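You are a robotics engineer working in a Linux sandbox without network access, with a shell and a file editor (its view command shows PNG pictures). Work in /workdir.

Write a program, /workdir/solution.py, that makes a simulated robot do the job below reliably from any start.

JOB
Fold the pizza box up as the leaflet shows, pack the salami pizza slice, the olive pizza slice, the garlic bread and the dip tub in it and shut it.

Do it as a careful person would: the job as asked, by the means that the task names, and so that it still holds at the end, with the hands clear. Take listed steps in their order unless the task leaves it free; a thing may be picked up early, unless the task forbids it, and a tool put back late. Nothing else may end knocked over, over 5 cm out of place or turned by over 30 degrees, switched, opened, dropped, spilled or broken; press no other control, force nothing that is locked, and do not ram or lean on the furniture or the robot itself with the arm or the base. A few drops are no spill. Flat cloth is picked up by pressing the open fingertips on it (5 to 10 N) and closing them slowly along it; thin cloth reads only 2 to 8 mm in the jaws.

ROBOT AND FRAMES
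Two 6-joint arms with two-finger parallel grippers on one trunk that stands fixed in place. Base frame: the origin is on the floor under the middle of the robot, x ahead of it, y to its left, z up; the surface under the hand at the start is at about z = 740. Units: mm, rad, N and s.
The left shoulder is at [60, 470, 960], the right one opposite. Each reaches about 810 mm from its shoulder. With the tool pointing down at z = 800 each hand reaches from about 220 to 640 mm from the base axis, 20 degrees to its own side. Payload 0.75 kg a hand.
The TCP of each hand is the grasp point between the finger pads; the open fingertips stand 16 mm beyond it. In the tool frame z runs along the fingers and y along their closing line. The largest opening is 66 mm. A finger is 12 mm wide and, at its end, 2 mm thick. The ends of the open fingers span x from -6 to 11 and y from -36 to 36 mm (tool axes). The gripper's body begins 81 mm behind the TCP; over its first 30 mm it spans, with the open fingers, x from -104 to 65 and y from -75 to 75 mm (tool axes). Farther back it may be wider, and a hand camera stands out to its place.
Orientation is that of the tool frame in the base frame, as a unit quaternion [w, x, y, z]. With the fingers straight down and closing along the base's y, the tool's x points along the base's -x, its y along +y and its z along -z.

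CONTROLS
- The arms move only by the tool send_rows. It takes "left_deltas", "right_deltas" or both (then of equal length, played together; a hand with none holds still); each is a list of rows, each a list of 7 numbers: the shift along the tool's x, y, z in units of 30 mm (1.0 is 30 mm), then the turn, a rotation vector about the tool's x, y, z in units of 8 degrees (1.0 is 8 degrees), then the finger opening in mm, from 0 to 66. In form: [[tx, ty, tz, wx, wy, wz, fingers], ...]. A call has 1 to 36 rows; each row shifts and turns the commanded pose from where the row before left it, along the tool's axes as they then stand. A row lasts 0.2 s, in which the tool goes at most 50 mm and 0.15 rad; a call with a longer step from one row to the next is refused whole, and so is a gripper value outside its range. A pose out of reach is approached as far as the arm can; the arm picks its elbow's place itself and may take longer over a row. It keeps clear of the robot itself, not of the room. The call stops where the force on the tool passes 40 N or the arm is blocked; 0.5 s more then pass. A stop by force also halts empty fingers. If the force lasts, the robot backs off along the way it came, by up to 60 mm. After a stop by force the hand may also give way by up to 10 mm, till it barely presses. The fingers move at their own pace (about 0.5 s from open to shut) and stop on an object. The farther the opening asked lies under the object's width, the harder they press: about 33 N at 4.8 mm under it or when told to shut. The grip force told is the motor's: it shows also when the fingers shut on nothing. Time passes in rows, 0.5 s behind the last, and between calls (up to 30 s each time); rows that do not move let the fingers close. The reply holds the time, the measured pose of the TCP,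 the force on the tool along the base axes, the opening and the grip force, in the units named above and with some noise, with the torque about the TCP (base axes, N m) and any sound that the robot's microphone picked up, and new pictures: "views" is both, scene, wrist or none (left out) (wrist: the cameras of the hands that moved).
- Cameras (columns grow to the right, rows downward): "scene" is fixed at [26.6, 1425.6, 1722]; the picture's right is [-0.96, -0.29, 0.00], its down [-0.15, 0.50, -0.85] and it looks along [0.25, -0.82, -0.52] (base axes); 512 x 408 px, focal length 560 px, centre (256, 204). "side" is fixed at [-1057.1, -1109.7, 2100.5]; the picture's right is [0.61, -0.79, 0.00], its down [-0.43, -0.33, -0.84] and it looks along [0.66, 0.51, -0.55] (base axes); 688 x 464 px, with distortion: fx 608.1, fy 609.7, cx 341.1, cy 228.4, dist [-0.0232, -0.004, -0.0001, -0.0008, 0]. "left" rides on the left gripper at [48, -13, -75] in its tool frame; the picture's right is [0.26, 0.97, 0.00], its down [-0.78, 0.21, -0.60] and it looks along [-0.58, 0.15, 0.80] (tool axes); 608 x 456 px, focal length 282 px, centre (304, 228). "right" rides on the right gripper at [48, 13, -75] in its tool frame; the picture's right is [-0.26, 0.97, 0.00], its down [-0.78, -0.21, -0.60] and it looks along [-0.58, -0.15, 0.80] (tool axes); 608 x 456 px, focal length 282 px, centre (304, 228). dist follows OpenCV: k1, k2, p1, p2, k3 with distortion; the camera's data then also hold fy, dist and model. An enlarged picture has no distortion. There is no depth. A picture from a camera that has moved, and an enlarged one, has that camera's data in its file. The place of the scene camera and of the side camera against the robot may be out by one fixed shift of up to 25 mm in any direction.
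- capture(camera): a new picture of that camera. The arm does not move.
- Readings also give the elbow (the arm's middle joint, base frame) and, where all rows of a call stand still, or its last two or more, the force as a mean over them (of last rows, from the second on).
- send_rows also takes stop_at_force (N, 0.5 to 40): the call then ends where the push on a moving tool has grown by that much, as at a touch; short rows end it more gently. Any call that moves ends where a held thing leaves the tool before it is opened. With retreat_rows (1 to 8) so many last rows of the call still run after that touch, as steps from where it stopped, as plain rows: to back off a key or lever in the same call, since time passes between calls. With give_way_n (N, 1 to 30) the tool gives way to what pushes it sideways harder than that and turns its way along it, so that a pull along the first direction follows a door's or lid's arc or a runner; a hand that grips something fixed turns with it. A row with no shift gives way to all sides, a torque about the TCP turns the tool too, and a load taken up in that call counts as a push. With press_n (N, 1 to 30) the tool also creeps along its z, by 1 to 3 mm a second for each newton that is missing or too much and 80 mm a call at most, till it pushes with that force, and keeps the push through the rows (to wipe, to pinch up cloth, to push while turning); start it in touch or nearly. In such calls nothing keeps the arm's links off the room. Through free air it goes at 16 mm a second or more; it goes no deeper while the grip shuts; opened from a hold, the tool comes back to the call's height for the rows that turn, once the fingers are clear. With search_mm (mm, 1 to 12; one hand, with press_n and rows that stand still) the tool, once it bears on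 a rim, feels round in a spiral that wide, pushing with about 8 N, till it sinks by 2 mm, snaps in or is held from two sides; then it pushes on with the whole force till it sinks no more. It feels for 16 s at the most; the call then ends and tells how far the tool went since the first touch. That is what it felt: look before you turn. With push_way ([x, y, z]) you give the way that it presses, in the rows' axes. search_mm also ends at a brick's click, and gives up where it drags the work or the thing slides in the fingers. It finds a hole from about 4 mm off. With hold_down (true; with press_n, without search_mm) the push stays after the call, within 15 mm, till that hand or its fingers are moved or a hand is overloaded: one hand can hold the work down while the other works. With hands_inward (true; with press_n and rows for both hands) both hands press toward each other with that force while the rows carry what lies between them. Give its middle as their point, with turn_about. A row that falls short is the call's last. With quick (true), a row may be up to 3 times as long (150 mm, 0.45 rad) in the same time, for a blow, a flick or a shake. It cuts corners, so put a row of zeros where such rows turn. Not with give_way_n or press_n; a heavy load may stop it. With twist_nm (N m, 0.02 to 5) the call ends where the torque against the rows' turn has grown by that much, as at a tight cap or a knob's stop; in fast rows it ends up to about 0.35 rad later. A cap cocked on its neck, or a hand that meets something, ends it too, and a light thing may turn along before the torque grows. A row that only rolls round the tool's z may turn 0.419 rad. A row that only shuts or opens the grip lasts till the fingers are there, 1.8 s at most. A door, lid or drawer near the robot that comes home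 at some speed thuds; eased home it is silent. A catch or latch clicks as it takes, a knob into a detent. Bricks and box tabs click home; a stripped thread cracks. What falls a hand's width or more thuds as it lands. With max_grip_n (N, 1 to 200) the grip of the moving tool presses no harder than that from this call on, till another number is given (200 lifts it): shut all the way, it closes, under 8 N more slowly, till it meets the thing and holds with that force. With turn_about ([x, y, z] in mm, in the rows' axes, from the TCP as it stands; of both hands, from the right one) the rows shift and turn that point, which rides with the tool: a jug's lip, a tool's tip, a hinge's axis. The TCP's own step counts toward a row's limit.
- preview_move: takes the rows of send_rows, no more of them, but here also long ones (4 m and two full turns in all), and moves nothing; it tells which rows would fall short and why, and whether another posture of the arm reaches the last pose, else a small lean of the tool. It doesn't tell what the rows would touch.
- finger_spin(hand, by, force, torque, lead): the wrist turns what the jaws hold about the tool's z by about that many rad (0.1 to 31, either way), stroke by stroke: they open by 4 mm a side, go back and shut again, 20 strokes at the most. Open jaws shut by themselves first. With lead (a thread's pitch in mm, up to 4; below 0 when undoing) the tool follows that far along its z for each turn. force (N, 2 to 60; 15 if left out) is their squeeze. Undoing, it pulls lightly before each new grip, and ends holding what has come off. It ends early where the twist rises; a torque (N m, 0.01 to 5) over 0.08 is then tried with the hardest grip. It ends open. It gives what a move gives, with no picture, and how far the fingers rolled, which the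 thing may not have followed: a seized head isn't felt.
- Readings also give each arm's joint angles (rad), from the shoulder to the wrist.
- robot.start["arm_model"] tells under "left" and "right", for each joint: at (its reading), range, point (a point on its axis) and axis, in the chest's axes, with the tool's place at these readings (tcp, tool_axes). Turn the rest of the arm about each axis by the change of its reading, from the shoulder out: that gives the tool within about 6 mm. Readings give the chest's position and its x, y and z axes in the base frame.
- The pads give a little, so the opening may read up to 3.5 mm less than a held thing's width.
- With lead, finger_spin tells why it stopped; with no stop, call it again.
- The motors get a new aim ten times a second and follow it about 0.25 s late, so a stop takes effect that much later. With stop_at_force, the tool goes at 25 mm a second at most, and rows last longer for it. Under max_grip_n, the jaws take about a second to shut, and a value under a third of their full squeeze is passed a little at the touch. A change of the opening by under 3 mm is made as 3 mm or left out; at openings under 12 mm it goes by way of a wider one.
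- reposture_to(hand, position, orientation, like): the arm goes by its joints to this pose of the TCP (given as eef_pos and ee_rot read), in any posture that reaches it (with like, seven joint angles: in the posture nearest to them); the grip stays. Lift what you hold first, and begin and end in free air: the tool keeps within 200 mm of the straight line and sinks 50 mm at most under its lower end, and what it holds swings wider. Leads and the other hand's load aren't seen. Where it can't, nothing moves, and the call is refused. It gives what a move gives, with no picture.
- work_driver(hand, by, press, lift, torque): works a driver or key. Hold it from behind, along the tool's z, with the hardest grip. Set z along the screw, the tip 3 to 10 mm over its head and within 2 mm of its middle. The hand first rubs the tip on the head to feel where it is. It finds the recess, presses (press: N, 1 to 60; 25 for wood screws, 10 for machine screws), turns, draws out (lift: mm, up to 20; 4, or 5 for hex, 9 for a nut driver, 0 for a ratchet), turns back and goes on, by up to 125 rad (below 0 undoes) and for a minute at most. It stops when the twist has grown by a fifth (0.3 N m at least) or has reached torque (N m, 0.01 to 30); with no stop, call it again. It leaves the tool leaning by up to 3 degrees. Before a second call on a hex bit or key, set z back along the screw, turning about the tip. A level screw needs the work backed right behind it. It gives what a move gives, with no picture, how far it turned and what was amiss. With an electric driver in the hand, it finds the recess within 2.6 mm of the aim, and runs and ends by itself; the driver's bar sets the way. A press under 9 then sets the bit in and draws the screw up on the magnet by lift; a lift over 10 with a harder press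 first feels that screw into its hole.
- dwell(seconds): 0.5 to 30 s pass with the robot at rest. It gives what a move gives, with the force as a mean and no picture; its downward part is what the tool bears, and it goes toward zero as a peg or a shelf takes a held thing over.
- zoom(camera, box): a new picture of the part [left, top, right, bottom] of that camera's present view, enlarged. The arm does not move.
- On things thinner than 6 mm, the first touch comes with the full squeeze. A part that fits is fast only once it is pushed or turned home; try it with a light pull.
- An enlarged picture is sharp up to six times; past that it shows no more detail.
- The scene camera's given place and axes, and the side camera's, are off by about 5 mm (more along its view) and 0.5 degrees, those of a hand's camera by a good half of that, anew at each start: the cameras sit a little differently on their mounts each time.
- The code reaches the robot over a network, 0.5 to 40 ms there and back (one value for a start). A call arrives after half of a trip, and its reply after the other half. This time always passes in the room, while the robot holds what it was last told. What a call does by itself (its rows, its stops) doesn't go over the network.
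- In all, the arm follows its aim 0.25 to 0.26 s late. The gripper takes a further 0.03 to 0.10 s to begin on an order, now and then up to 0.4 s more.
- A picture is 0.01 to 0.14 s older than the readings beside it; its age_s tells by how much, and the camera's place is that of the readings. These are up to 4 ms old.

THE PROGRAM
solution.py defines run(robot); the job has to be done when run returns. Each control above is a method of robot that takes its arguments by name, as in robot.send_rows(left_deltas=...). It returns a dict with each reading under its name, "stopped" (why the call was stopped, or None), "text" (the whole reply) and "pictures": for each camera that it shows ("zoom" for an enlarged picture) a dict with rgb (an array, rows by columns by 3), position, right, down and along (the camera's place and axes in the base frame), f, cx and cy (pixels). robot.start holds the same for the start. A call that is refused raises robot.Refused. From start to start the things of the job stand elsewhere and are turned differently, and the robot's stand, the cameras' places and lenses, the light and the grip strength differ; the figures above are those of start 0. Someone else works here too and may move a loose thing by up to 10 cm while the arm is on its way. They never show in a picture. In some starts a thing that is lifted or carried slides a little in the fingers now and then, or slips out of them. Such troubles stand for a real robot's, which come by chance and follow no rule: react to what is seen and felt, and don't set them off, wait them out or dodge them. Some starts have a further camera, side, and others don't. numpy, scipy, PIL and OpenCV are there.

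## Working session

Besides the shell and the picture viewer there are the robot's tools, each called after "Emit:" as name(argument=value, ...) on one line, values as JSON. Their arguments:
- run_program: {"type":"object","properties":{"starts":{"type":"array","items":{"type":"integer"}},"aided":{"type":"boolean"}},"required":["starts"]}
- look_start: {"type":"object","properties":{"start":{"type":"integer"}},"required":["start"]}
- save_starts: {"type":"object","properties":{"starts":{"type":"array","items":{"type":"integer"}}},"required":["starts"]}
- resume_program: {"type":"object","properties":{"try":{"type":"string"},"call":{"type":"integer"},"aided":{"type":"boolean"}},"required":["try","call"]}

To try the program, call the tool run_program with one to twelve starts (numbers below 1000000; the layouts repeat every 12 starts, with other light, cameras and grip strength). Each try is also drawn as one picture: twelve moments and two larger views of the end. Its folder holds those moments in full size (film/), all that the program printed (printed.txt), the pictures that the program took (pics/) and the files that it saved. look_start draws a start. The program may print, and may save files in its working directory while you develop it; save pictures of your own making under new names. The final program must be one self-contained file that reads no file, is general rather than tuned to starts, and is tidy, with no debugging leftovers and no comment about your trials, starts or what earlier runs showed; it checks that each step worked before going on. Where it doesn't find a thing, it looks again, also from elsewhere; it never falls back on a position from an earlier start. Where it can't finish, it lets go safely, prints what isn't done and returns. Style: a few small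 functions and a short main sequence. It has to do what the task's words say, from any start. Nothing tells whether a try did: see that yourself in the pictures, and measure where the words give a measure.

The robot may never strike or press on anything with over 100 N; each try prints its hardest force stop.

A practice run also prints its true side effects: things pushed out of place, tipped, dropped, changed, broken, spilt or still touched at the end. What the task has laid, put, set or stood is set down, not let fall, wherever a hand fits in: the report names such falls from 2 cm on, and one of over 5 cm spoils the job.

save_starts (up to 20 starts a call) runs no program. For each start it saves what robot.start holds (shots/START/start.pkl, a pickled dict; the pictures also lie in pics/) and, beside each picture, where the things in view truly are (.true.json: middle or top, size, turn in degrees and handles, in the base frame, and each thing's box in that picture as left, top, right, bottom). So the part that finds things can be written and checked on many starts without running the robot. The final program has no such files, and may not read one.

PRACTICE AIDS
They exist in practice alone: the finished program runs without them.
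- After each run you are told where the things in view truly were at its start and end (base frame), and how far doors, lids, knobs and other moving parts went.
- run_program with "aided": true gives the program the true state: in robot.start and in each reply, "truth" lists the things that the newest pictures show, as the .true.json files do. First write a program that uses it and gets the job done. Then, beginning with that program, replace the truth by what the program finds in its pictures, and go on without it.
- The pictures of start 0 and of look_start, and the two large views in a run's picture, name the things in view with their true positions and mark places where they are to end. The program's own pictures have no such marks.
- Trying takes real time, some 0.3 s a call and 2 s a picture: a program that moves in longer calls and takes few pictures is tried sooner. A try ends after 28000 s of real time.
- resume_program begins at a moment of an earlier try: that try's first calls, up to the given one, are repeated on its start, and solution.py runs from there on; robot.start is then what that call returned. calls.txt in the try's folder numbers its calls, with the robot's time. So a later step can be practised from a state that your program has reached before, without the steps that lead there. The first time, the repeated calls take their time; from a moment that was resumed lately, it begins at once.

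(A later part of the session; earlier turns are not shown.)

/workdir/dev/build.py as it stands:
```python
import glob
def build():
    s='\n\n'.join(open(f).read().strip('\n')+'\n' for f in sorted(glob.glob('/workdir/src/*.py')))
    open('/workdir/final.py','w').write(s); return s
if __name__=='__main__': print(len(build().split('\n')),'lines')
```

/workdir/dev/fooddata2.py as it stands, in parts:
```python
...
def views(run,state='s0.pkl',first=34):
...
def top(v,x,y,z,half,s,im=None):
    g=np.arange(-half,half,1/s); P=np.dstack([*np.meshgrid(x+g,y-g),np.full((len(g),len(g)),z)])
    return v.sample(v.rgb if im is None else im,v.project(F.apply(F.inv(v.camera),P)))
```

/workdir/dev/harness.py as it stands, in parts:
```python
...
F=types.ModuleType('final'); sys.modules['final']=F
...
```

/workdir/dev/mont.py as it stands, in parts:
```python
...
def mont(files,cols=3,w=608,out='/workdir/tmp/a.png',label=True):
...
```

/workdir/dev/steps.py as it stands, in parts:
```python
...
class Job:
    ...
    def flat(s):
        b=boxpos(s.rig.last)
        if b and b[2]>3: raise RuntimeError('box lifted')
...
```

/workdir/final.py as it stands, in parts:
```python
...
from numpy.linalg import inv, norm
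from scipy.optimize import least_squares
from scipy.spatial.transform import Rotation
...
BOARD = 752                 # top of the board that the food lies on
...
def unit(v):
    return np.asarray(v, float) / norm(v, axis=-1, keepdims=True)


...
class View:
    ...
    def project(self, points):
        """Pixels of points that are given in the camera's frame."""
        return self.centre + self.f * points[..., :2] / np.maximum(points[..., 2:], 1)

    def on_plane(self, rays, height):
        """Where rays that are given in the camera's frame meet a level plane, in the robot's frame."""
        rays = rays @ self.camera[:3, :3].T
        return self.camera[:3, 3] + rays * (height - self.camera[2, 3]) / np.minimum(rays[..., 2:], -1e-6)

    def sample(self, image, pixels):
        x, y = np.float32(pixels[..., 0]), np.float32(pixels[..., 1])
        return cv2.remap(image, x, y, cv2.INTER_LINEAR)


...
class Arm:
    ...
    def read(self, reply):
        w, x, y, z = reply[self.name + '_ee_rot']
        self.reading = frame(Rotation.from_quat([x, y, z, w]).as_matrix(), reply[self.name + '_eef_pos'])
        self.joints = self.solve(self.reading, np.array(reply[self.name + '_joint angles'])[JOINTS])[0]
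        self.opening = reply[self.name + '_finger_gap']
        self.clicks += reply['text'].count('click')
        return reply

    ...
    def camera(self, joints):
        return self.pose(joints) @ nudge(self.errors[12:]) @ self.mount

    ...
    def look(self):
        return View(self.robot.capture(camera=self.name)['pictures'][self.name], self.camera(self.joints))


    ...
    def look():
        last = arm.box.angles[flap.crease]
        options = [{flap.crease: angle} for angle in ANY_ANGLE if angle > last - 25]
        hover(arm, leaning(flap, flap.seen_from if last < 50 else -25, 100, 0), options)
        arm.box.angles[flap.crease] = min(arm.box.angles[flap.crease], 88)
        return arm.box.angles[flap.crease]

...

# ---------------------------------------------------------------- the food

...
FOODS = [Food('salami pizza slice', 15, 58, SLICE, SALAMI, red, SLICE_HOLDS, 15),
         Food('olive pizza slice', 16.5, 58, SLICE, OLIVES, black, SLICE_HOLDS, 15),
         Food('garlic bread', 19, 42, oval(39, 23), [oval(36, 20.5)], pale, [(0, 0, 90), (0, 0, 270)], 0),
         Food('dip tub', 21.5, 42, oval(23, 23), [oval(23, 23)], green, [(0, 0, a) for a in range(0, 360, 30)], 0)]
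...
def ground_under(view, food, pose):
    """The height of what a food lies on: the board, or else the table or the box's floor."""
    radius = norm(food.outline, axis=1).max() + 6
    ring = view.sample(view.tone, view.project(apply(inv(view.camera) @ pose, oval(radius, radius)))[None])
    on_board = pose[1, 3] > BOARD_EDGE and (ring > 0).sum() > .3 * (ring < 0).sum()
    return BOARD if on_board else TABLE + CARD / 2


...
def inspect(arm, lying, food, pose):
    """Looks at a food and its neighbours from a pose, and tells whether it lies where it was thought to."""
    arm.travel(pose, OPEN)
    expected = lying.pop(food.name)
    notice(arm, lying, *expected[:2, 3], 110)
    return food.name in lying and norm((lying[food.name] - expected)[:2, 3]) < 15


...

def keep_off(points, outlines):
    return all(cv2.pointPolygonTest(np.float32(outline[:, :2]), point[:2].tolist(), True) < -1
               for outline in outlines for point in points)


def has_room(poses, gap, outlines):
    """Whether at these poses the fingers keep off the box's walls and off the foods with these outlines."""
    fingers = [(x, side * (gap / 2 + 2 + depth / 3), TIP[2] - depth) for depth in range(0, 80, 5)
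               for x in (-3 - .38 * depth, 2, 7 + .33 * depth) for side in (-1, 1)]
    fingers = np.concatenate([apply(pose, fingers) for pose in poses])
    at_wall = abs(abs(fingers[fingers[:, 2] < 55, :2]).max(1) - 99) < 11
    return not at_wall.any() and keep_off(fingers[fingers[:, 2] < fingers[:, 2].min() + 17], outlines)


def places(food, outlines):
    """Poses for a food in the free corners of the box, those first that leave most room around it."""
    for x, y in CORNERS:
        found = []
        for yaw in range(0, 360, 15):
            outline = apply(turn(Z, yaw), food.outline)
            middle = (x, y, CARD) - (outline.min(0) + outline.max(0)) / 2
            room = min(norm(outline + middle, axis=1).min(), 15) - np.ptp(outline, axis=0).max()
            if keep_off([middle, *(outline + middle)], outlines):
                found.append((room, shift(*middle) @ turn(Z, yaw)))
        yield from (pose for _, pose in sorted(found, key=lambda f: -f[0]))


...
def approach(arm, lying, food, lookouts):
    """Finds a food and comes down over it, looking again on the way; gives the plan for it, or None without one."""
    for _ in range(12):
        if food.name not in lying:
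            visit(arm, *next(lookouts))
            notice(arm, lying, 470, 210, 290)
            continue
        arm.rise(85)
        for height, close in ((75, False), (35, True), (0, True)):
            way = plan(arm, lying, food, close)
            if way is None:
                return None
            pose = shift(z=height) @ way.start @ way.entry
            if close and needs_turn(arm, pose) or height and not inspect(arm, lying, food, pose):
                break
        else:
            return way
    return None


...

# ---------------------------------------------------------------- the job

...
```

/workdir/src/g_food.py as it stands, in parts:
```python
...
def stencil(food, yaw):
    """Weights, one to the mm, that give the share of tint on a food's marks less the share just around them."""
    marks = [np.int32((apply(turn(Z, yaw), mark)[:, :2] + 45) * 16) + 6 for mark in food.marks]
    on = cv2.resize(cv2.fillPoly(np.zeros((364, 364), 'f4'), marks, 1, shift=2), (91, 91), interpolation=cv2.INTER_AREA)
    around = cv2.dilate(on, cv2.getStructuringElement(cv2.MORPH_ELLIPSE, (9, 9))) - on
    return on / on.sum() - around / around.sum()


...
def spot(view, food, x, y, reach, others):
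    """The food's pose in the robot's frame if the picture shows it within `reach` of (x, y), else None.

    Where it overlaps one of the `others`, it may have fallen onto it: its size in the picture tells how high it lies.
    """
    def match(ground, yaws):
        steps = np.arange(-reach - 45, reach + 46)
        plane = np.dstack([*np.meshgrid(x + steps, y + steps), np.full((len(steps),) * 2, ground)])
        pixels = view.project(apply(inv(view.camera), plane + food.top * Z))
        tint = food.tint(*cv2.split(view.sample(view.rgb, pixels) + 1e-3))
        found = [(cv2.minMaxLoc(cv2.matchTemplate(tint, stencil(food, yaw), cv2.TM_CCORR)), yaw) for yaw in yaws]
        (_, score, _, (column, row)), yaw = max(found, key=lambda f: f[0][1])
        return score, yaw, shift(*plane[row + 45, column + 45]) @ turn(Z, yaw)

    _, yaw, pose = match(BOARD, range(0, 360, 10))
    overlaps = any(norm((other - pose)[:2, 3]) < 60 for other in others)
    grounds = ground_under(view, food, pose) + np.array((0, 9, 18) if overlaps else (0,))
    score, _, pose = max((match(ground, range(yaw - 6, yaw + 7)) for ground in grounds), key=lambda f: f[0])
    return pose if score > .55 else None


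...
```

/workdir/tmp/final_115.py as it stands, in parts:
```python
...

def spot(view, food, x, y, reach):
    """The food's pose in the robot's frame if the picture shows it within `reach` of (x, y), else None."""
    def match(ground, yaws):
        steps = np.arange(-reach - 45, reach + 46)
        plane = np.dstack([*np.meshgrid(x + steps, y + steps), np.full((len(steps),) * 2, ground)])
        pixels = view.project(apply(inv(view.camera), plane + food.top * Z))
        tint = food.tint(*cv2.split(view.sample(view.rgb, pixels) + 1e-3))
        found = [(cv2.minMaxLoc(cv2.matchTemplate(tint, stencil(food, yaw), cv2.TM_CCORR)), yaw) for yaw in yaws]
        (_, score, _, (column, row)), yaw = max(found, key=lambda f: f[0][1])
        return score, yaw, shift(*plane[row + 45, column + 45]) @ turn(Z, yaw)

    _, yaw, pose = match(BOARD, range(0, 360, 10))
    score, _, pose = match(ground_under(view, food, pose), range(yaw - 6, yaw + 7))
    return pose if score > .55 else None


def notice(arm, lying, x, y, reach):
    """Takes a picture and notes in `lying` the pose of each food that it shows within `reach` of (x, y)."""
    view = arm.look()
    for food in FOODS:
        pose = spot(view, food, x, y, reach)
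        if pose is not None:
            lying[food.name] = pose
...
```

```bash
cd /workdir; python3 - <<'E'
import re
t=open('runs/116_start113/log.txt').read(); seg=t[t.find('== s2'):]
seg=re.sub(r' e-?\d+,-?\d+,-?\d+ h\d+-\d+','',seg); seg=re.sub(r' o-?[\d.]+ f\d+','',seg); print(seg[:1800])
for s in (112,114,115,116,118,120):
    t=open(f'runs/116_start{s}/log.txt').read(); seg=t[t.find('== s0'):]; seg=seg[seg.find('DROPPED')-70:]
    print(s,seg[:1300],'\n')
E
```

```text
== s2 @444 (366,-185,179) ns=87 nfe=86 nbe=86 fs=84 ffe=85 fbe=85
[wt=-2/0] 
we P20/25/4 <1+-0 g65/21 t-2.5 -13,-0.7><10+9 g59/7 t12.8 -7,-0.6><19+14 g58/3 t24.7 -7,-0.4>[wt=5/5] 
we P24/21/6 <6+-1 g65/18 t-2.4 -13,-0.8><15+9 g57/11 t13.5 -5,-0.6><6+-0 g55/0 t25.2 -5,-0.3>[wt=7/6] [e1,-1,-0 h138-0] [e-1,1,-0 h78-0] 
we <6+-0 g61/13 t-2.6 -9,-0.9><16+9 g60/10 t12.5 -8,-0.7><35+14 g57/2 t32.1 -7,0.2>[wt=14/15] 
we <15+-1 g58/6 t1.0 -6,-1.1><23+4 g57/4 t12.3 -6,-0.8><39+11 g55/0 t32.4 -5,-0.0>[wt=19/18] 
we <18+-0 g59/9 t1.4 -9,-0.9><28+5 g58/7 t12.8 -9,-0.5><45+11 g55/0 t32.7 -8,0.3>[wt=22/22] 
we MISS@592 2,2,-3 f-0,0,-8 <22+-0 g60/8 t1.6 -11,-1.0><32+4 g58/9 t13.0 -11,-0.5><51+10 g54/0 t32.6 -10,0.1>[wt=27/26] ns=87 nfe=85 wt=26 nbe=85 fs=84 ffe=85 fbe=84

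== wt @607 (368,-210,177) ns=87 nfe=85 wt=26 nbe=85 fs=84 ffe=85 fbe=84
[e1,-0,-1 h137-4] [e-1,-1,0 h52-0] 
== pin @619 (393,-85,177) ns=87 nfe=85 wt=26 nbe=85 fs=84 ffe=85 fbe=84
[e1,0,0 h59-1] 
roll_over@627 True (395,-85,177) 90 98 59 90 91 91 91 
== rolled @627 (395,-85,177) ns=90 nfe=91 fro=90 wt=98 iw=59 nbe=85 fs=91 ffe=91 fbe=84

112 r0 to(50,-48 y45) True g58/2 [72+30 -239,-280 (-241,-283,30 y16 t4)] 
DROPPED (-241,-283,30 y16 t4) (-238,-283,12 y-149 t0)
[87+30 -243,-282 (-241,-283,30 y16 t4)] [88+30 -243,-282 (-241,-283,30 y16 t4)] [73+30 -239,-280 (-241,-283,30 y16 t4)] [87+30 -243,-282 (-241,-283,30 y16 t4)] [86+30 -243,-282 (-241,-283,30 y16 t4)] [73+30 -239,-280 (-241,-283,30 y16 t4)] [88+30 -243,-282 (-241,-283,30 y16 t4)] [87+30 -243,-282 (-241,-283,30 y16 t4)] [73+30 -239,-280 (-241,-283,30 y16 t4)] [88+30 -243,-282 (-241,-283,30 y16 t4)] [86+30 -243,-282 (-241,-283,30 y16 t4)] [73+30 -239,-280 (-241,-283,30 y16 t4)] [88+30 -243,-282 (-241,-283,30 y16 t4)] [87+30 -243,-282 (-241,-283,30 y16 t4)] [72+30 -239,-280 (-241,-283,30 y16 t4)] [87+30 -243,-282 (-241,-283,30 y16 t4)] [87+30 -243,-282 (-241,-283,30 y16 t4)] [73+30 -239,-280 (-241,-283,30 y16 t4)] carry [33+0 none (-238,-283,12 y-149 t0)] carry [66+12 -246,-282 (-241,-283,30 y16 t4)] [54+0 none (-241,-283,30 y16 t4)] [70+12 -245,-280 (-241,-283,30 y16 t4)] [68+12 -246,-283 (-241,-283,30 y16 t4)] [54+0 none (-241,-283,30 y16 t4)] [67+12 -245,-280 (-241,-283,30 y16 t4)] [63+12 -242,-280 (-241,-283,30 y16 t4)] [68+12 -246,-281 (-241,-283,30 y16 t4)] carry carry [67+12 -250,-286 (-241,-283,30 y16 t4)] [68+12 -246,-282 (-241,-283,30 y16 t4)] [54+0 no 

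114 r0 to(50,-48 y45) True g59/2 [66+21 -229,-210 (-222,-215,28 y0 t22)] 
DROPPED (-222,-215,28 y0 t22) (-199,-223,12 y160 t0)
NOPLAN sal carry [46+0 none (-199,-223,12 y160 t0)] [50+0 none (-199,-223,12 y160 t0)] [52+0 none (-199,-223,12 y160 t0)] carry [75+12 -228,-211 (-222,-215,28 y0 t22)] [70+12 -228,-212 (-222,-215,28 y0 t22)] MISS@131 -4,3,5 f-25,11,3 
sal@131 l-132 p0 r0 to(50,-48 y45) False g66/0 [75+12 -227,-213 (-222,-215,28 y0 t22)] [74+12 -228,-212 (-222,-215,28 y0 t22)] [70+12 -228,-211 (-222,-215,28 y0 t22)] 
sal@155 l-132 p0 r0 to(50,-48 y45) True g59/1 [89+2 52,-48 (55,-47,1 y43 t4)] [85+12 -200,-227 (-200,-224,12 y160 t0)] [85+12 -200,-227 (-200,-224,12 y160 t0)] 
oli@183 l48 p0 r0 to(-30,-48 y45) True g61/2 [84+2 -31,-48 (-31,-47,1 y47 t4)]  

115  to(50,-48 y45) True g62/2 [73+12 -192,-238 (-182,-239,27 y155 t20)] 
DROPPED (-182,-239,27 y155 t20) (-159,-226,12 y-19 t0)
NOPLAN sal carry [55+0 none (-159,-226,12 y-19 t0)] [54+0 none (-159,-226,12 y-19 t0)] [57+12 -144,-229 (-159,-226,12 y-19 t0)] [52+0 none (-159,-226,12 y-19 t0)] [56+12 -144,-229 (-159,-226,12 y-19 t0)] [51+0 none (-159,-226,12 y-19 t0)] carry [87+12 -190,-247 (-182,-239,27 y155 t20)] [82+12 -191,-249 (-182,-239,27 y155 t20)] 
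sal@113 l-132 p0 r0 to(50,-48 y45) False g37/4 [80+12 -170,-230 (-161,-227,30 y139 t24)] [74+12 -175,-227 (-161,-227,30 y139 t24)] [83+12 -171,-231 (-161,-227,30 y139 t24)] [73+12 -176,-226 (-161,-227,30 y139 t24)] [83+12 -171,-231 (-161,-227,30 y139 t24)] [73+12 -176,-226 (-161,-227,30 y139 t24)] [83+12 -170,-231 (-161,-227,30 y139 t24)] [74+12 -176,-226 (-161,-227,30 y139 t24)] [83+12 -171,-231 (-161,-227,30 y139 t24)] [73+12 -175,-226 (-161,-227,30 y139 t24)] [83+12 -170,-232 (-161,-227,30 y139 t24)] [73+12 -176,-226 (-161,-227,30 y139 t24)] [83+12 -171,-231 (-161,-227,30 y139 t24)] carry carry [82+12 -170,-231 (-161,-227,30 y139 t24)] [73+12 -175,-226 (-161,-227,30 y139 t24)] [84+12 -170,-232 (-161,-227,30 y139 t24)] [74+12 -175,-227 (-161,-227,30 y139 t24)] [82+12 -170,-232 (-161,-227,30 y139 t24)] [73+12 -175,-226 (-161,-227,30 

116 0 to(50,-48 y45) True g58/2 [75+21 -270,-223 (-263,-225,26 y11 t19)] 
DROPPED (-263,-225,26 y11 t19) (-228,-231,12 y-179 t0)
[79+21 -269,-223 (-263,-225,26 y11 t19)] [75+21 -270,-224 (-263,-225,26 y11 t19)] 
sal@112 l-132 p-12 r0 to(50,-48 y45) True g58/2 [89+2 49,-48 (52,-47,1 y45 t4)] [83+12 -229,-235 (-227,-232,12 y180 t0)] [81+12 -228,-236 (-227,-232,12 y180 t0)] 
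oli@139 l48 p0 r0 to(-30,-48 y45) True g60/2 [81+2 -33,-47 (-33,-47,1 y46 t4)]  

118 False g0 (-237,-322,12 y6 t0) [88+12 -242,-317 (-237,-322,12 y6 t0)] 
DROPPED (-237,-322,12 y6 t0) (-156,-291,12 y-176 t0)
[88+12 -244,-318 (-237,-322,12 y6 t0)] [89+12 -242,-317 (-237,-322,12 y6 t0)] MISS@111 3,0,-2 f6,-2,3 
sal@120 l-132 p0 r0 to(50,-48 y45) True g59/2 [88+2 49,-48 (53,-45,2 y46 t4)] [85+12 -160,-294 (-155,-291,12 y-176 t0)] [82+12 -158,-293 (-155,-291,12 y-176 t0)] 
oli@148 l48 p0 r0 to(-30,-48 y45) True g60/2  >>149 ['stopped in row 10 (left hand): the held thing left the tool; the comma'] bring False g0 (-142,-211,7 y151 t12) [65+12 -144,-212 (-142,-211,7 y151 t12)] [74+12 -145,-210 (-142,-211,7 y151 t12)] [69+12 -145,-210 (-142,-211,7 y151 t12)] 
oli@171 l132 p0 r0 to(-48,-38 y-15) False g31/8 [49+0 none (-116,-197,5 y156 t17)] [55+0 none (-116,-197,5 y156 t17)] [51+0 none (-116,-197,5 y156 t17)] [52+0 none (-116,-197,5 y156 t17)] [54+0 none (-116,-197,5 y156 t17)] carry [60+12 -122,-198 (-116,-197,5 y156 t17)] [55+0 none (-116,-197,5 y156 t17)] [53+0 none (-116,-197,5 y156 t17)] [52+0 none (-116,-197,5 y156 t17)] [54+0 none (-116,-197,5 y156 t17)] carry [61+12 -121,-198 (-116,-197,5 y156 t17)] [53+0 none (-116,-197,5 y156 t17)] [52+0 none (-116,-197,5 y156 t17)] [52+0 none (-116,-197,5 y156 t17)] [54+0 none (-116,-197,5 y156 t17)] carry 
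NOT DONE: enough

 

120 r0 to(50,-48 y45) True g58/2 [75+30 -165,-298 (-162,-303,31 y16 t5)] 
DROPPED (-162,-303,31 y16 t5) (-160,-290,12 y-154 t0)
[86+21 -168,-299 (-162,-303,31 y16 t5)] NOPLAN sal carry [31+0 none (-160,-290,12 y-154 t0)] carry [66+12 -165,-302 (-162,-303,31 y16 t5)] [66+12 -164,-301 (-162,-303,31 y16 t5)] [63+12 -170,-300 (-162,-303,31 y16 t5)] [76+12 -171,-295 (-162,-303,31 y16 t5)] [66+12 -165,-301 (-162,-303,31 y16 t5)] [66+12 -164,-300 (-162,-303,31 y16 t5)] [63+12 -170,-301 (-162,-303,31 y16 t5)] [76+12 -172,-295 (-162,-303,31 y16 t5)] [65+12 -165,-302 (-162,-303,31 y16 t5)] [66+12 -164,-300 (-162,-303,31 y16 t5)] [62+12 -170,-300 (-162,-303,31 y16 t5)] [76+12 -171,-295 (-162,-303,31 y16 t5)] [66+12 -165,-302 (-162,-303,31 y16 t5)] [69+12 -169,-300 (-162,-303,31 y16 t5)] [76+12 -172,-296 (-162,-303,31 y16 t5)] carry carry [66+12 -164,-301 (-162,-303,31 y16 t5)] [66+12 -164,-300 (-162,-303,31 y16 t5)] [63+12 -169,-300 (-162,-303,31 y16 t5)] [77+12 -172,-295 (-162,-303,31 y16 t5)] [69+12 -169,-302 (-162,-303,31 y16 t5)] [76+12 -172,-295 (-162,-303,31 y16 t5)] [66+12 -164,-302 (-162,-303,31 y16 t5)] [66+12 -165,-301 (-162,-303,31 y16 t5)] [60+12 -165,-300 (-162,-303,31 y16 t5)] 
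sal@221 l132 p0 r0 to(45,-52 y60) False g20/4 [44+0 none (-123,-328,32 y28 t0)] [70+12 -131,-331 (-123,- 
```

```bash
cd /workdir && ls runs/116_start113/pics/*.png | tail -14 | xargs -n1 basename | tr '\n' ' '; python3 - <<'E'
import cv2,sys,glob
sys.path.insert(0,'dev'); from mont import mont
A=[f'runs/115_start113/pics/{n}_right.png' for n in (566,596,626,644)]+['runs/115_start113/pics/659_left.png']
fs=sorted(glob.glob('runs/116_start113/pics/*.png'))
ims=[cv2.imread(f)[80:300,260:500] for f in A[:4]]
ims+=[cv2.imread(A[4])[20:300,140:440], cv2.imread([f for f in fs if 'left' in f][-1])[20:300,140:440]]
mont(ims,3,520)
E
```

```text
469_right.png 480_right.png 494_right.png 529_right.png 563_right.png 565_right.png 573_right.png 602_right.png 621_right.png 640_right.png 660_right.png 662_right.png 670_right.png 674_left.png 
```

View /workdir/tmp/a.png

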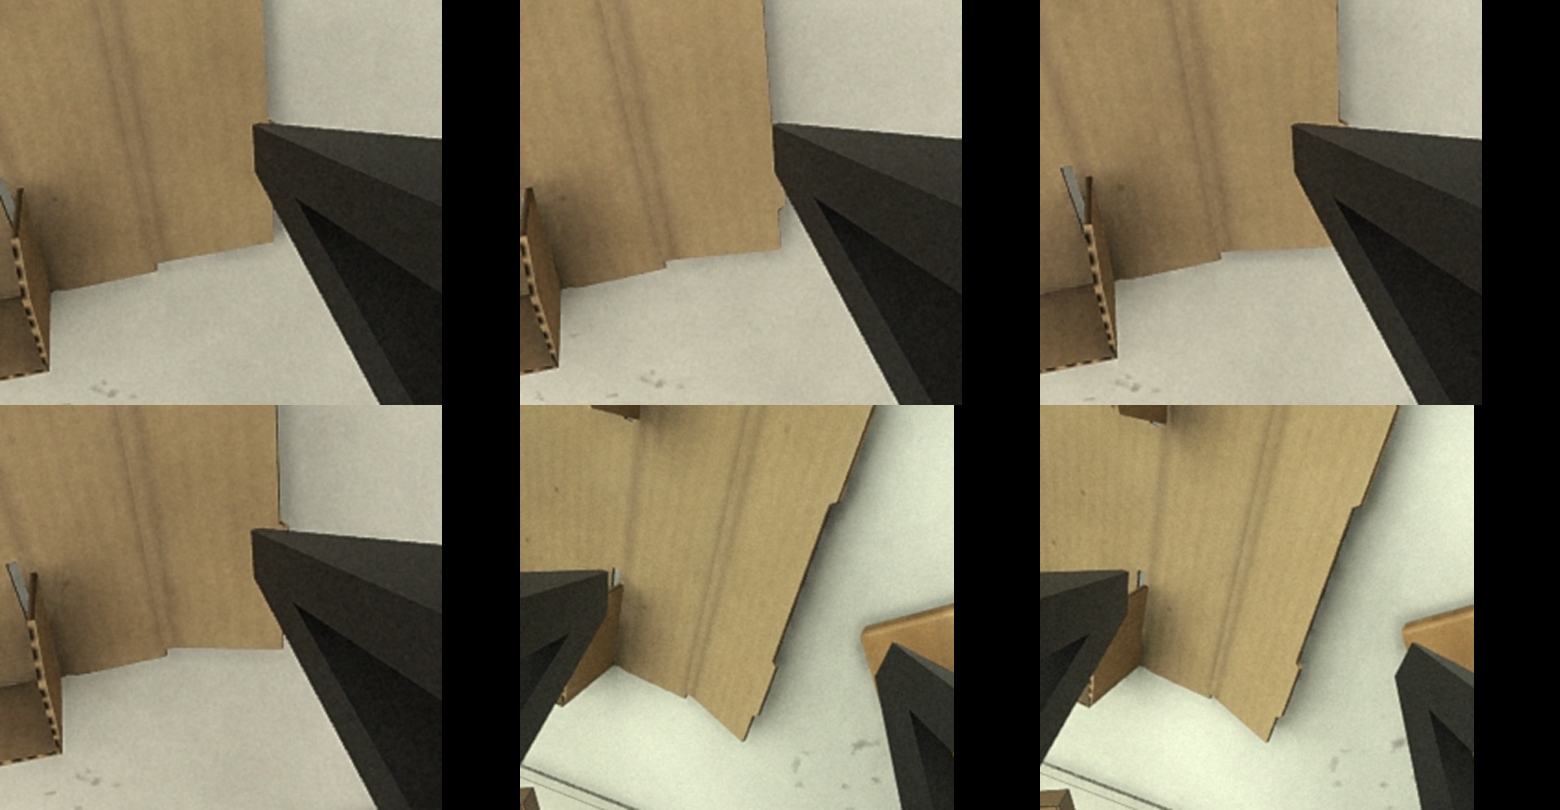

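```bash
cd /workdir && for d in runs/085_* runs/086_* runs/104_*; do f=$d/log.txt; [ -f $f ] || f=$d/printed.txt; n=$(grep -o "left the tool" $f | wc -l); m=$(grep -c "^\(sal\|oli\|gar\|dip\)@" $f); echo -n "${d#runs/}:$n/$m "; done; echo; grep -h -o "\(sal\|oli\|gar\|dip\)@[0-9]* [^[]*left the tool[^]]*\] bring False g[0-9]* ([^)]*)" runs/08[56]_*/log.txt runs/104_*/log.txt | sed 's/ l-\?[0-9].*bring/ /' ; for d in runs/095_* runs/115_*; do echo -n "${d#runs/}:"; awk '$4=="dwell"{d=$2-t; if (d>2.2&&d<2.9) n++} {t=$2} END{printf "%d ", n}' $d/calls.txt; done; echo; cat dev/fooddata2.py | head -30; cat runs/116_start115/pics/$(ls runs/116_start115/pics | grep left.json | sort -n | tail -1); ls runs/116_start115/pics | tail -4; sed -n 1,45p src/c_vision.py
```

```text
085_start1:0/5 085_start2:3/4 085_start3:1/4 085_start4:0/4 085_start5:0/4 085_start6:0/4 086_start10:0/4 086_start11:0/4 086_start12:1/4 086_start18:2/31 086_start20:0/4 086_start21:0/4 086_start23:0/4 086_start7:0/4 086_start8:1/5 086_start9:1/5 104_start107:0/4 104_start20:1/5 104_start202:0/5 104_start203:2/6 104_start204:0/0 104_start205:0/4 104_start206:0/4 104_start207:0/4 104_start208:0/4 104_start209:0/0 104_start21:0/4 104_start9:0/4 
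095_start100:5 095_start101:4 095_start102:4 095_start103:4 095_start104:4 095_start105:5 095_start106:4 095_start107:0 095_start108:4 095_start109:5 095_start110:4 095_start111:4 115_start112:4 115_start113:0 115_start114:4 115_start115:5 115_start116:4 115_start117:5 115_start118:4 115_start119:4 115_start120:5 115_start121:4 115_start122:4 115_start123:4 
"""views of the left camera from earlier runs, with calibrated cameras"""
import sys,glob,json,os; sys.path.insert(0,'/workdir/dev')
from harness import *
import cv2
def views(run,state='s0.pkl',first=34):
    d=f'/workdir/runs/{run}'
    left,right,B,ang,E,things,n=pickle.load(open(f'{d}/{state}','rb'))
    r=np.array([.26,.97,0]); j0=json.load(open('/workdir/start0/pics/000_left.json'))
    p0=pickle.load(open('/workdir/shots/0/start.pkl','rb')); w,x,y,z=p0['left_ee_rot']
    mount=F.inv(F.frame(F.Rotation.from_quat([x,y,z,w]).as_matrix(),p0['left_eef_pos']))@F.camera_frame(p0['pictures']['left'])
    for f in sorted(glob.glob(d+'/pics/*left.json'),key=lambda f:int(os.path.basename(f).split('_')[0])):
        k=int(os.path.basename(f).split('_')[0])
        if k<first: continue
        j=json.load(open(f)); T=F.camera_frame(j)@F.inv(mount)
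        x,y,_=T[:3,3]-left.pivots[1]; wa=np.arctan2(y,x)*left.axes[0,2]
        q=min((left.solve(T,np.array([wa,.3,1.4,0,1.3,ro])) for ro in (0,-2,2)),key=lambda f:f[1]+.1*abs(f[0][3]))[0]
        j['rgb']=cv2.imread(f[:-4]+'png')[...,::-1]
        yield k,F.View(j,left.camera(q)),left.pose(q),things
def top(v,x,y,z,half,s,im=None):
    g=np.arange(-half,half,1/s); P=np.dstack([*np.meshgrid(x+g,y-g),np.full((len(g),len(g)),z)])
    return v.sample(v.rgb if im is None else im,v.project(F.apply(F.inv(v.camera),P)))
{"position": [335.6, 204.2, 1004.3], "right": [0.9434, 0.3272, 0.0532], "down": [0.2317, -0.7654, 0.6003], "along": [0.2371, -0.5541, -0.798], "f": 282.2, "cx": 304.0, "cy": 228.0, "age_s": 0.02}232_left.json
232_left.png
234_left.json
234_left.png
# ---------------------------------------------------------------- seeing the box

Fit = namedtuple('Fit', 'box angles hits misses weight')


def camera_frame(picture):
    axes = np.c_[picture['right'], picture['down'], picture['along']]
    return frame(Rotation.from_matrix(axes).as_matrix(), picture['position'])


class View:
    """A hand camera's picture.

    `tone` sorts it into brown (1), bare table (-1) and anything else (0); in `kind` only the card is left as brown.
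    """

    def __init__(self, picture, camera):
        self.camera, self.f = camera, picture['f']
        self.centre = np.array([picture['cx'], picture['cy']]) - .5
        rgb = cv2.GaussianBlur(picture['rgb'].astype('f4'), (0, 0), .7) + 6
        rows, columns = np.indices(rgb.shape[:2])
        rays = np.dstack([columns - self.centre[0], rows - self.centre[1], np.full(rows.shape, self.f)])
        x, y, _ = np.moveaxis(self.on_plane(rays, TABLE), 2, 0)
        work = rgb[(x > TABLE_EDGE) & (x < 720) & (abs(y + 100) < 550)]
        self.rgb = rgb / np.median(work[work[:, 2] >= .85 * np.percentile(work[:, 2], 96)], 0)
        warmth, bright = np.log(self.rgb[..., 0] / self.rgb[..., 2]), self.rgb.max(2)
        self.tone = np.float32((warmth > .24) & (bright > .24)) - ((warmth < .19) & (bright > .45))
        self.kind = self.tone * (y < BOARD_EDGE)

    def project(self, points):
        """Pixels of points that are given in the camera's frame."""
        return self.centre + self.f * points[..., :2] / np.maximum(points[..., 2:], 1)

    def on_plane(self, rays, height):
        """Where rays that are given in the camera's frame meet a level plane, in the robot's frame."""
        rays = rays @ self.camera[:3, :3].T
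        return self.camera[:3, 3] + rays * (height - self.camera[2, 3]) / np.minimum(rays[..., 2:], -1e-6)

    def sample(self, image, pixels):
        x, y = np.float32(pixels[..., 0]), np.float32(pixels[..., 1])
        return cv2.remap(image, x, y, cv2.INTER_LINEAR)


def meets_card(frames, eye, targets):
    """Which rays from the eye through the targets meet a panel."""
```

```bash
cd /workdir && cat > dev/tilt.py <<'E'
import sys; sys.path.insert(0,'/workdir/dev')
from fooddata2 import *
from scipy.optimize import minimize
apply,inv,shift,turn,nudge,Z=F.apply,F.inv,F.shift,F.turn,F.nudge,F.Z
PATCH=np.dstack([*np.meshgrid(*[np.arange(-45,46)]*2),np.zeros((91,91))])
def refine(view,food,flat):
    weights=F.stencil(food,0); top=flat@shift(z=food.top); ray=F.unit(view.camera[:3,3]-top[:3,3])
    def pose(d): return shift(*ray*d[2]*4)@top@nudge(np.r_[d[:2],0,d[3:]*(8,8,3)])
    def score(d):
        px=view.project(apply(inv(view.camera)@pose(d),PATCH))
        return (food.tint(*cv2.split(view.sample(view.rgb,px)+1e-3))*weights).sum()
    res=[]
    for d in ((0,0,2,2,0,0),(0,0,2,-2,0,0),(0,0,2,0,2,0),(0,0,2,0,-2,0)):
        d=np.array(d,float)
        r=minimize(lambda d:-score(d),d,method='Nelder-Mead',options=dict(initial_simplex=np.r_[[d],d+np.eye(6)*1.5],xatol=.1,fatol=.002))
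        res.append((-r.fun,pose(r.x)@shift(z=-food.top),r.nfev))
    return score(np.zeros(6)),sorted(res,key=lambda r:-r[0])
def desc(p): c=apply(p,(0,0,10)); return f"{c[0]:.0f},{c[1]:.0f} h{c[2]-750:.0f} t{np.degrees(np.arccos(min(1,p[2,2]))):.0f}@{np.degrees(np.arctan2(p[1,2],p[0,2])):.0f}"
if __name__=='__main__':
  for run in sys.argv[2:]:
    seen=set(); n=0
    for k,v,tool,things in views(run,first=30):
        if tool[2,3]>900: continue
        for food in F.FOODS:
            F.spot.score=0; c=v.on_plane(np.array([0,-.35,1.]),765)
            p=F.spot(v,food,*c[:2],90,[]) if True else None
            if p is None: continue
            key=(food.name,*np.round(p[:2,3]/6),round(tool[2,3]/20))
            if key in seen: continue
            seen.add(key); t=time.time(); s0,res=refine(v,food,p); n+=1
            print(run[-3:],k,food.name[:3],f"d{F.norm(v.camera[:3,3]-p[:3,3]):.0f} {100*s0:.0f} [{desc(p)}] ->",' | '.join(f'{100*s:.0f} {desc(q)}' for s,q,_ in res[:2]))
        if n>int(sys.argv[1]): break
E
sed -i 's/score > \.55 else None/score > .45 else None/' src/g_food.py
for s in 112 114 115 116 118 120; do python3 dev/tilt.py 14 116_start$s > tmp/t$s.txt 2>&1 & done; wait; cat tmp/t11[24568].txt tmp/t120.txt; sed -i 's/score > \.45 else None/score > .55 else None/' src/g_food.py
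```

```text
112 60 sal d164 88 [655,380 h12 t0@0] -> 90 655,380 h11 t3@-0 | 90 655,380 h11 t3@10
112 62 sal d128 90 [655,380 h12 t0@0] -> 92 655,380 h12 t3@20 | 92 655,380 h12 t2@10
112 86 sal d162 61 [590,309 h12 t0@0] -> 87 581,311 h38 t16@-25 | 87 581,311 h38 t16@-25
112 91 sal d191 72 [590,312 h12 t0@0] -> 90 587,312 h28 t6@-28 | 90 587,312 h28 t6@-20
112 96 sal d151 60 [588,310 h12 t0@0] -> 87 582,310 h36 t19@-28 | 87 582,310 h36 t19@-28
112 101 sal d198 72 [591,313 h12 t0@0] -> 90 587,312 h29 t7@-40 | 90 587,312 h29 t7@-41
112 109 sal d198 72 [590,314 h12 t0@0] -> 90 587,312 h29 t6@-17 | 90 587,312 h29 t7@-30
112 141 sal d195 72 [597,309 h12 t0@0] -> 87 588,312 h28 t5@-46 | 87 588,312 h28 t5@-49
112 173 sal d169 64 [586,310 h12 t0@0] -> 87 582,311 h38 t22@-23 | 87 582,310 h37 t22@-21
112 184 sal d174 67 [591,313 h12 t0@0] -> 91 587,312 h29 t7@-48 | 91 587,312 h29 t7@-42
112 186 sal d135 55 [589,310 h12 t0@0] -> 87 582,310 h35 t18@-31 | 87 582,310 h35 t18@-26
112 239 sal d186 67 [595,317 h12 t0@0] -> 89 588,314 h29 t6@-54 | 89 588,314 h28 t6@-57
114 80 sal d180 90 [642,243 h12 t0@0] -> 91 644,244 h9 t1@-101 | 91 644,244 h9 t2@-109
114 80 oli d170 50 [561,255 h12 t0@0] -> 54 562,250 h19 t11@66 | 54 562,252 h17 t10@59
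114 82 sal d148 90 [643,243 h12 t0@0] -> 92 643,244 h11 t1@-87 | 92 643,244 h11 t1@-72
114 82 oli d137 57 [562,255 h12 t0@0] -> 61 563,249 h18 t2@92 | 61 563,246 h23 t6@101
114 89 sal d128 90 [643,240 h12 t0@0] -> 91 642,240 h13 t3@-33 | 91 642,240 h13 t2@-13
114 110 sal d162 65 [579,239 h12 t0@0] -> 92 571,243 h28 t23@-49 | 92 571,243 h27 t22@-47
114 117 sal d173 74 [574,244 h12 t0@0] -> 91 571,245 h26 t24@-48 | 91 571,245 h26 t24@-49
114 117 oli d170 47 [546,257 h12 t0@0] -> 50 547,257 h11 t6@163 | 49 547,257 h11 t8@145
114 128 sal d203 54 [578,233 h12 t0@0] -> 88 571,241 h25 t23@-47 | 88 572,241 h24 t23@-47
114 128 oli d180 52 [530,265 h12 t0@0] -> 55 529,266 h15 t11@-33 | 55 529,265 h14 t11@-24
114 153 sal d134 70 [574,243 h12 t0@0] -> 93 570,244 h28 t23@-48 | 93 570,244 h28 t24@-50
114 197 sal d177 89 [293,79 h2 t0@0] -> 92 293,79 h-0 t6@44 | 92 293,79 h-0 t6@42
114 206 oli d146 87 [547,257 h12 t0@0] -> 88 547,256 h10 t1@146 | 88 547,256 h10 t2@144
114 230 oli d188 83 [376,76 h2 t0@0] -> 87 375,76 h-1 t6@61 | 87 375,76 h-1 t6@63
115 54 sal d184 86 [411,270 h12 t0@0] -> 89 411,269 h9 t2@-29 | 89 411,269 h9 t2@-22
115 54 oli d224 55 [493,254 h12 t0@0] -> 60 485,259 h21 t7@-23 | 60 485,259 h22 t7@-23
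115 56 sal d150 89 [411,269 h12 t0@0] -> 91 412,268 h10 t1@-5 | 91 412,268 h10 t1@0
115 76 sal d182 73 [538,268 h12 t0@0] -> 86 533,274 h25 t17@-21 | 86 532,274 h25 t17@-20
115 76 oli d179 48 [491,259 h12 t0@0] -> 49 490,258 h12 t5@18 | 49 490,258 h11 t8@31
115 76 gar d222 92 [591,222 h12 t0@0] -> 93 590,224 h14 t2@-48 | 93 590,223 h13 t1@-45
115 83 sal d182 81 [541,275 h12 t0@0] -> 88 539,276 h13 t10@4 | 88 539,276 h13 t10@3
115 97 sal d210 67 [542,284 h12 t0@0] -> 83 539,283 h14 t14@18 | 83 539,283 h14 t14@18
115 97 oli d183 51 [489,259 h12 t0@0] -> 55 493,262 h5 t11@-176 | 55 493,261 h6 t12@176
115 103 sal d215 66 [544,277 h12 t0@0] -> 84 545,277 h9 t13@2 | 84 545,277 h9 t13@1
115 103 oli d189 56 [490,260 h12 t0@0] -> 58 489,260 h13 t6@-113 | 58 490,259 h11 t4@-137
115 106 oli d146 51 [488,260 h12 t0@0] -> 53 487,259 h13 t3@50 | 53 486,260 h14 t3@40
115 114 oli d148 51 [489,260 h12 t0@0] -> 52 489,259 h12 t2@125 | 52 488,259 h14 t3@39
115 125 sal d170 88 [536,277 h12 t0@0] -> 89 535,277 h15 t4@54 | 89 535,277 h15 t4@53
115 125 gar d189 74 [592,225 h12 t0@0] -> 81 594,224 h7 t18@74 | 79 603,222 h-6 t13@159
116 86 sal d158 63 [672,282 h12 t0@0] -> 73 678,280 h13 t63@164 | 67 674,282 h8 t6@-55
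116 95 sal d162 90 [641,279 h12 t0@0] -> 92 640,278 h12 t3@-12 | 92 640,278 h12 t3@-5
116 97 sal d121 91 [641,278 h12 t0@0] -> 93 641,278 h12 t2@-4 | 93 641,278 h12 t2@-6
116 117 sal d159 73 [619,253 h12 t0@0] -> 92 613,254 h25 t19@-35 | 92 613,254 h25 t19@-36
116 122 sal d166 77 [618,254 h12 t0@0] -> 93 613,254 h25 t19@-34 | 92 613,254 h25 t19@-35
116 124 sal d133 72 [619,253 h12 t0@0] -> 93 613,254 h25 t19@-35 | 93 613,254 h26 t19@-35
116 148 sal d166 90 [296,80 h2 t0@0] -> 92 296,80 h1 t6@54 | 92 296,80 h1 t5@55
116 153 oli d177 83 [575,267 h12 t0@0] -> 87 576,266 h10 t1@122 | 87 576,265 h9 t2@162
116 155 oli d141 83 [575,266 h12 t0@0] -> 87 575,265 h10 t2@153 | 87 575,266 h11 t1@-96
116 180 oli d184 81 [379,77 h2 t0@0] -> 86 377,76 h-2 t6@62 | 86 377,76 h-2 t6@62
118 96 sal d174 88 [601,344 h12 t0@0] -> 91 601,344 h11 t3@-15 | 91 601,344 h10 t3@-30
118 98 sal d133 91 [601,343 h12 t0@0] -> 92 601,343 h12 t3@6 | 92 601,343 h12 t2@-4
118 124 sal d178 88 [589,349 h12 t0@0] -> 91 589,349 h10 t2@-46 | 91 589,349 h10 t2@-35
118 131 sal d134 89 [588,347 h12 t0@0] -> 92 589,347 h10 t3@-2 | 92 589,347 h10 t2@-15
118 158 sal d180 89 [296,78 h2 t0@0] -> 91 296,77 h2 t6@60 | 91 296,77 h2 t6@60
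118 163 oli d183 84 [506,325 h12 t0@0] -> 88 507,323 h8 t2@150 | 88 507,323 h8 t1@150
118 165 oli d149 83 [504,323 h12 t0@0] -> 89 506,321 h7 t2@168 | 89 506,321 h7 t3@169
118 184 oli d181 64 [490,242 h12 t0@0] -> 87 492,241 h5 t11@-90 | 87 492,241 h5 t11@-88
118 191 oli d132 68 [490,240 h12 t0@0] -> 85 492,242 h4 t10@-88 | 85 492,242 h4 t10@-86
118 207 oli d166 49 [467,227 h12 t0@0] -> 59 467,226 h1 t8@-25 | 59 465,227 h9 t19@-31
118 232 oli d183 51 [465,230 h12 t0@0] -> 87 466,228 h2 t15@-52 | 87 466,228 h2 t15@-53
118 255 gar d185 93 [413,319 h12 t0@0] -> 97 413,323 h7 t8@-150 | 97 416,319 h14 t20@-169
118 257 oli d133 55 [465,226 h12 t0@0] -> 86 466,228 h2 t16@-50 | 86 466,228 h1 t16@-49
118 257 gar d162 69 [412,314 h12 t0@0] -> 78 416,311 h14 t18@160 | 77 418,308 h19 t23@165
120 95 sal d180 88 [587,380 h12 t0@0] -> 91 587,380 h9 t4@15 | 91 587,380 h9 t4@24
120 97 sal d142 89 [587,379 h12 t0@0] -> 92 587,380 h9 t2@-11 | 92 587,380 h10 t3@-3
120 118 sal d175 65 [511,331 h12 t0@0] -> 87 505,332 h37 t21@-29 | 87 505,332 h37 t21@-28
120 123 sal d214 79 [518,327 h12 t0@0] -> 89 513,331 h26 t6@-35 | 89 513,331 h26 t6@-37
120 123 gar d222 79 [423,289 h12 t0@0] -> 87 417,278 h-7 t30@100 | 87 416,277 h-10 t26@87
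120 128 sal d193 74 [521,332 h12 t0@0] -> 90 512,334 h28 t6@-49 | 90 512,334 h28 t6@-47
120 166 sal d147 63 [515,330 h12 t0@0] -> 84 508,330 h36 t21@-54 | 84 508,330 h36 t21@-53
120 169 sal d193 76 [517,326 h12 t0@0] -> 90 512,331 h27 t5@-33 | 90 512,331 h27 t5@-33
120 169 gar d204 75 [422,289 h12 t0@0] -> 86 418,284 h2 t33@131 | 85 411,274 h-10 t45@71
120 171 sal d183 66 [511,332 h12 t0@0] -> 87 506,331 h38 t24@-31 | 87 506,331 h38 t24@-32
120 185 sal d145 61 [510,331 h12 t0@0] -> 87 506,332 h35 t20@-24 | 87 506,332 h35 t20@-25
120 273 sal d184 69 [477,362 h12 t0@0] -> 92 473,359 h28 t3@-32 | 92 473,359 h28 t3@-33
120 275 sal d141 59 [478,358 h12 t0@0] -> 83 471,355 h35 t22@-55 | 83 471,355 h35 t22@-57
120 278 sal d192 70 [481,353 h12 t0@0] -> 90 474,357 h27 t3@38 | 90 474,356 h27 t2@49
120 280 sal d184 69 [475,361 h12 t0@0] -> 92 473,359 h29 t3@-29 | 92 473,359 h29 t3@-24
```

```bash
cd /workdir && git -C . status >/dev/null 2>&1; cp src/g_food.py tmp/g_food_116.py && python3 - <<'E'
import re
old=open('tmp/final_115.py').read()
a=old.index('# ---------------------------------------------------------------- the food'); b=old.index('# ---------------------------------------------------------------- the job')
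s=old[a:b].rstrip()+'\n'
s=s.replace('''def spot(view, food, x, y, reach):
    """The food's pose in the robot's frame if the picture shows it within `reach` of (x, y), else None."""
    def match(ground, yaws):
        steps = np.arange(-reach - 45, reach + 46)
        plane = np.dstack([*np.meshgrid(x + steps, y + steps), np.full((len(steps),) * 2, ground)])
        pixels = view.project(apply(inv(view.camera), plane + food.top * Z))
        tint = food.tint(*cv2.split(view.sample(view.rgb, pixels) + 1e-3))
        found = [(cv2.minMaxLoc(cv2.matchTemplate(tint, stencil(food, yaw), cv2.TM_CCORR)), yaw) for yaw in yaws]
        (_, score, _, (column, row)), yaw = max(found, key=lambda f: f[0][1])
        return score, yaw, shift(*plane[row + 45, column + 45]) @ turn(Z, yaw)

    _, yaw, pose = match(BOARD, range(0, 360, 10))
    score, _, pose = match(ground_under(view, food, pose), range(yaw - 6, yaw + 7))
    return pose if score > .55 else None


def notice(arm, lying, x, y, reach):
    """Takes a picture and notes in `lying` the pose of each food that it shows within `reach` of (x, y)."""
    view = arm.look()
    for food in FOODS:
        pose = spot(view, food, x, y, reach)
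''','''def tint_on(view, food, plane, reach):
    """How strongly the picture shows a food's tint, a value to the mm, within `reach` of a plane's origin."""
    steps = np.arange(-reach, reach + 1)
    pixels = view.project(apply(inv(view.camera) @ plane, np.dstack(np.meshgrid(steps, steps, 0))))
    return food.tint(*cv2.split(view.sample(view.rgb, pixels) + 1e-3))


def propped(view, food, flat):
    """The score and the pose that suit a food best if it has fallen onto something, and so lies high or aslant."""
    weights, top = stencil(food, 0), flat @ shift(z=food.top)
    nearer = unit(view.camera[:3, 3] - top[:3, 3])

    def plane(d):
        return shift(*4 * d[2] * nearer) @ top @ nudge(d * (1, 1, 0, 8, 8, 3))

    def misfit(d):
        return norm(d[3:5]) / 200 - (tint_on(view, food, plane(d), 45) * weights).sum()

    guesses = [(0, 0, near, x, y, 0) for near in (1, 5) for x, y in ((0, 0), (2, 0), (-2, 0), (0, 2), (0, -2))]
    fits = [minimize(misfit, d, method='Nelder-Mead', options={'initial_simplex': d + 1.5 * np.eye(7, 6), 'xatol': .1,
                                                               'fatol': .002}) for d in guesses]
    best = min(fits, key=lambda fit: fit.fun)
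    return -best.fun, plane(best.x) @ shift(z=-food.top)


def spot(view, food, x, y, reach, closely):
    """The food's pose in the robot's frame if the picture shows it within `reach` of (x, y), else None."""
    def match(ground, yaws):
        tint = tint_on(view, food, shift(x, y, ground + food.top), reach + 45)
        found = [(cv2.minMaxLoc(cv2.matchTemplate(tint, stencil(food, yaw), cv2.TM_CCORR)), yaw) for yaw in yaws]
        (_, score, _, (column, row)), yaw = max(found, key=lambda f: f[0][1])
        return score, yaw, shift(x + column - reach, y + row - reach, ground) @ turn(Z, yaw)

    _, yaw, pose = match(BOARD, range(0, 360, 10))
    score, _, pose = match(ground_under(view, food, pose), range(yaw - 6, yaw + 7))
    if closely and .35 < score < .85:
        better, aslant = propped(view, food, pose)
        if better > max(score + .08, .78):
            return aslant
    return pose if score > .55 else None


def notice(arm, lying, x, y, reach, sought=None):
    """Takes a picture and notes in `lying` the pose of each food that it shows within `reach` of (x, y)."""
    view = arm.look()
    for food in FOODS:
        pose = spot(view, food, x, y, reach, food is sought)
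''')
s=s.replace("notice(arm, lying, *expected[:2, 3], 110)","notice(arm, lying, *expected[:2, 3], 110, food)")
s=s.replace("notice(arm, lying, 470, 210, 290)","notice(arm, lying, 470, 210, 290, food)")
s=s.replace('''def keep_off(points, outlines):
    return all(cv2.pointPolygonTest(np.float32(outline[:, :2]), point[:2].tolist(), True) < -1
               for outline in outlines for point in points)
''','''def keep_off(points, outlines):
    """Whether all points lie beside or above the foods with these outlines."""
    return all(cv2.pointPolygonTest(np.float32(outline[:, :2]), point[:2].tolist(), True) < -1
               for outline in outlines for point in points[points[:, 2] < outline[:, 2].mean() + 20])
''')
s=s.replace("keep_off(fingers[fingers[:, 2] < fingers[:, 2].min() + 17], outlines)","keep_off(fingers, outlines)")
s=s.replace("keep_off([middle, *(outline + middle)], outlines)","keep_off(np.r_[[middle], outline + middle], outlines)")
open('src/g_food.py','w').write(s)
p='src/a_core.py'; s=open(p).read(); s=s.replace('import least_squares','import least_squares, minimize'); open(p,'w').write(s)
E
python3 dev/build.py; awk 'length>120' final.py
cat > dev/tilt2.py <<'E'
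import sys; sys.path.insert(0,'/workdir/dev')
from tilt import *
run=sys.argv[2]; seen=set(); n=0
for k,v,tool,things in views(run,first=30):
    for food in F.FOODS[:2] if run[:3]=='116' else F.FOODS:
        c=v.on_plane(np.array([0,-.35,1.]),765); near=tool[2,3]<900
        args=(*c[:2],90) if near else (470,210,290)
        p=F.spot(v,food,*args,False); s0=F.spot.score
        if not .35<s0<.85: continue
        key=(food.name,round(s0*30),round(tool[2,3]/20),*np.round(c[:2]/20))
        if key in seen: continue
        seen.add(key); t=time.time(); q=F.spot(v,food,*args,True)
        if q is not None and (p is None or abs(p-q).max()>1e-6):
            n+=1; print(run[-3:],k,food.name[:3],f"d{F.norm(v.camera[:3,3]-q[:3,3]):.0f} {100*s0:.0f} -> {desc(q)} {time.time()-t:.1f}s",end=' ; ')
    if n>=int(sys.argv[1]): break
print()
E
export OMP_NUM_THREADS=1; for s in 112 114 115 116 118 120; do timeout 120 python3 -u dev/tilt2.py 12 116_start$s > tmp/t$s.txt 2>&1 & done; wait; cat tmp/t11[24568].txt tmp/t120.txt
```

```text
1367 lines
120 118 sal d148 65 -> 505,332 h37 t21@-29 12.5s ; 120 123 sal d198 79 -> 513,331 h26 t5@-35 8.3s ; 
```

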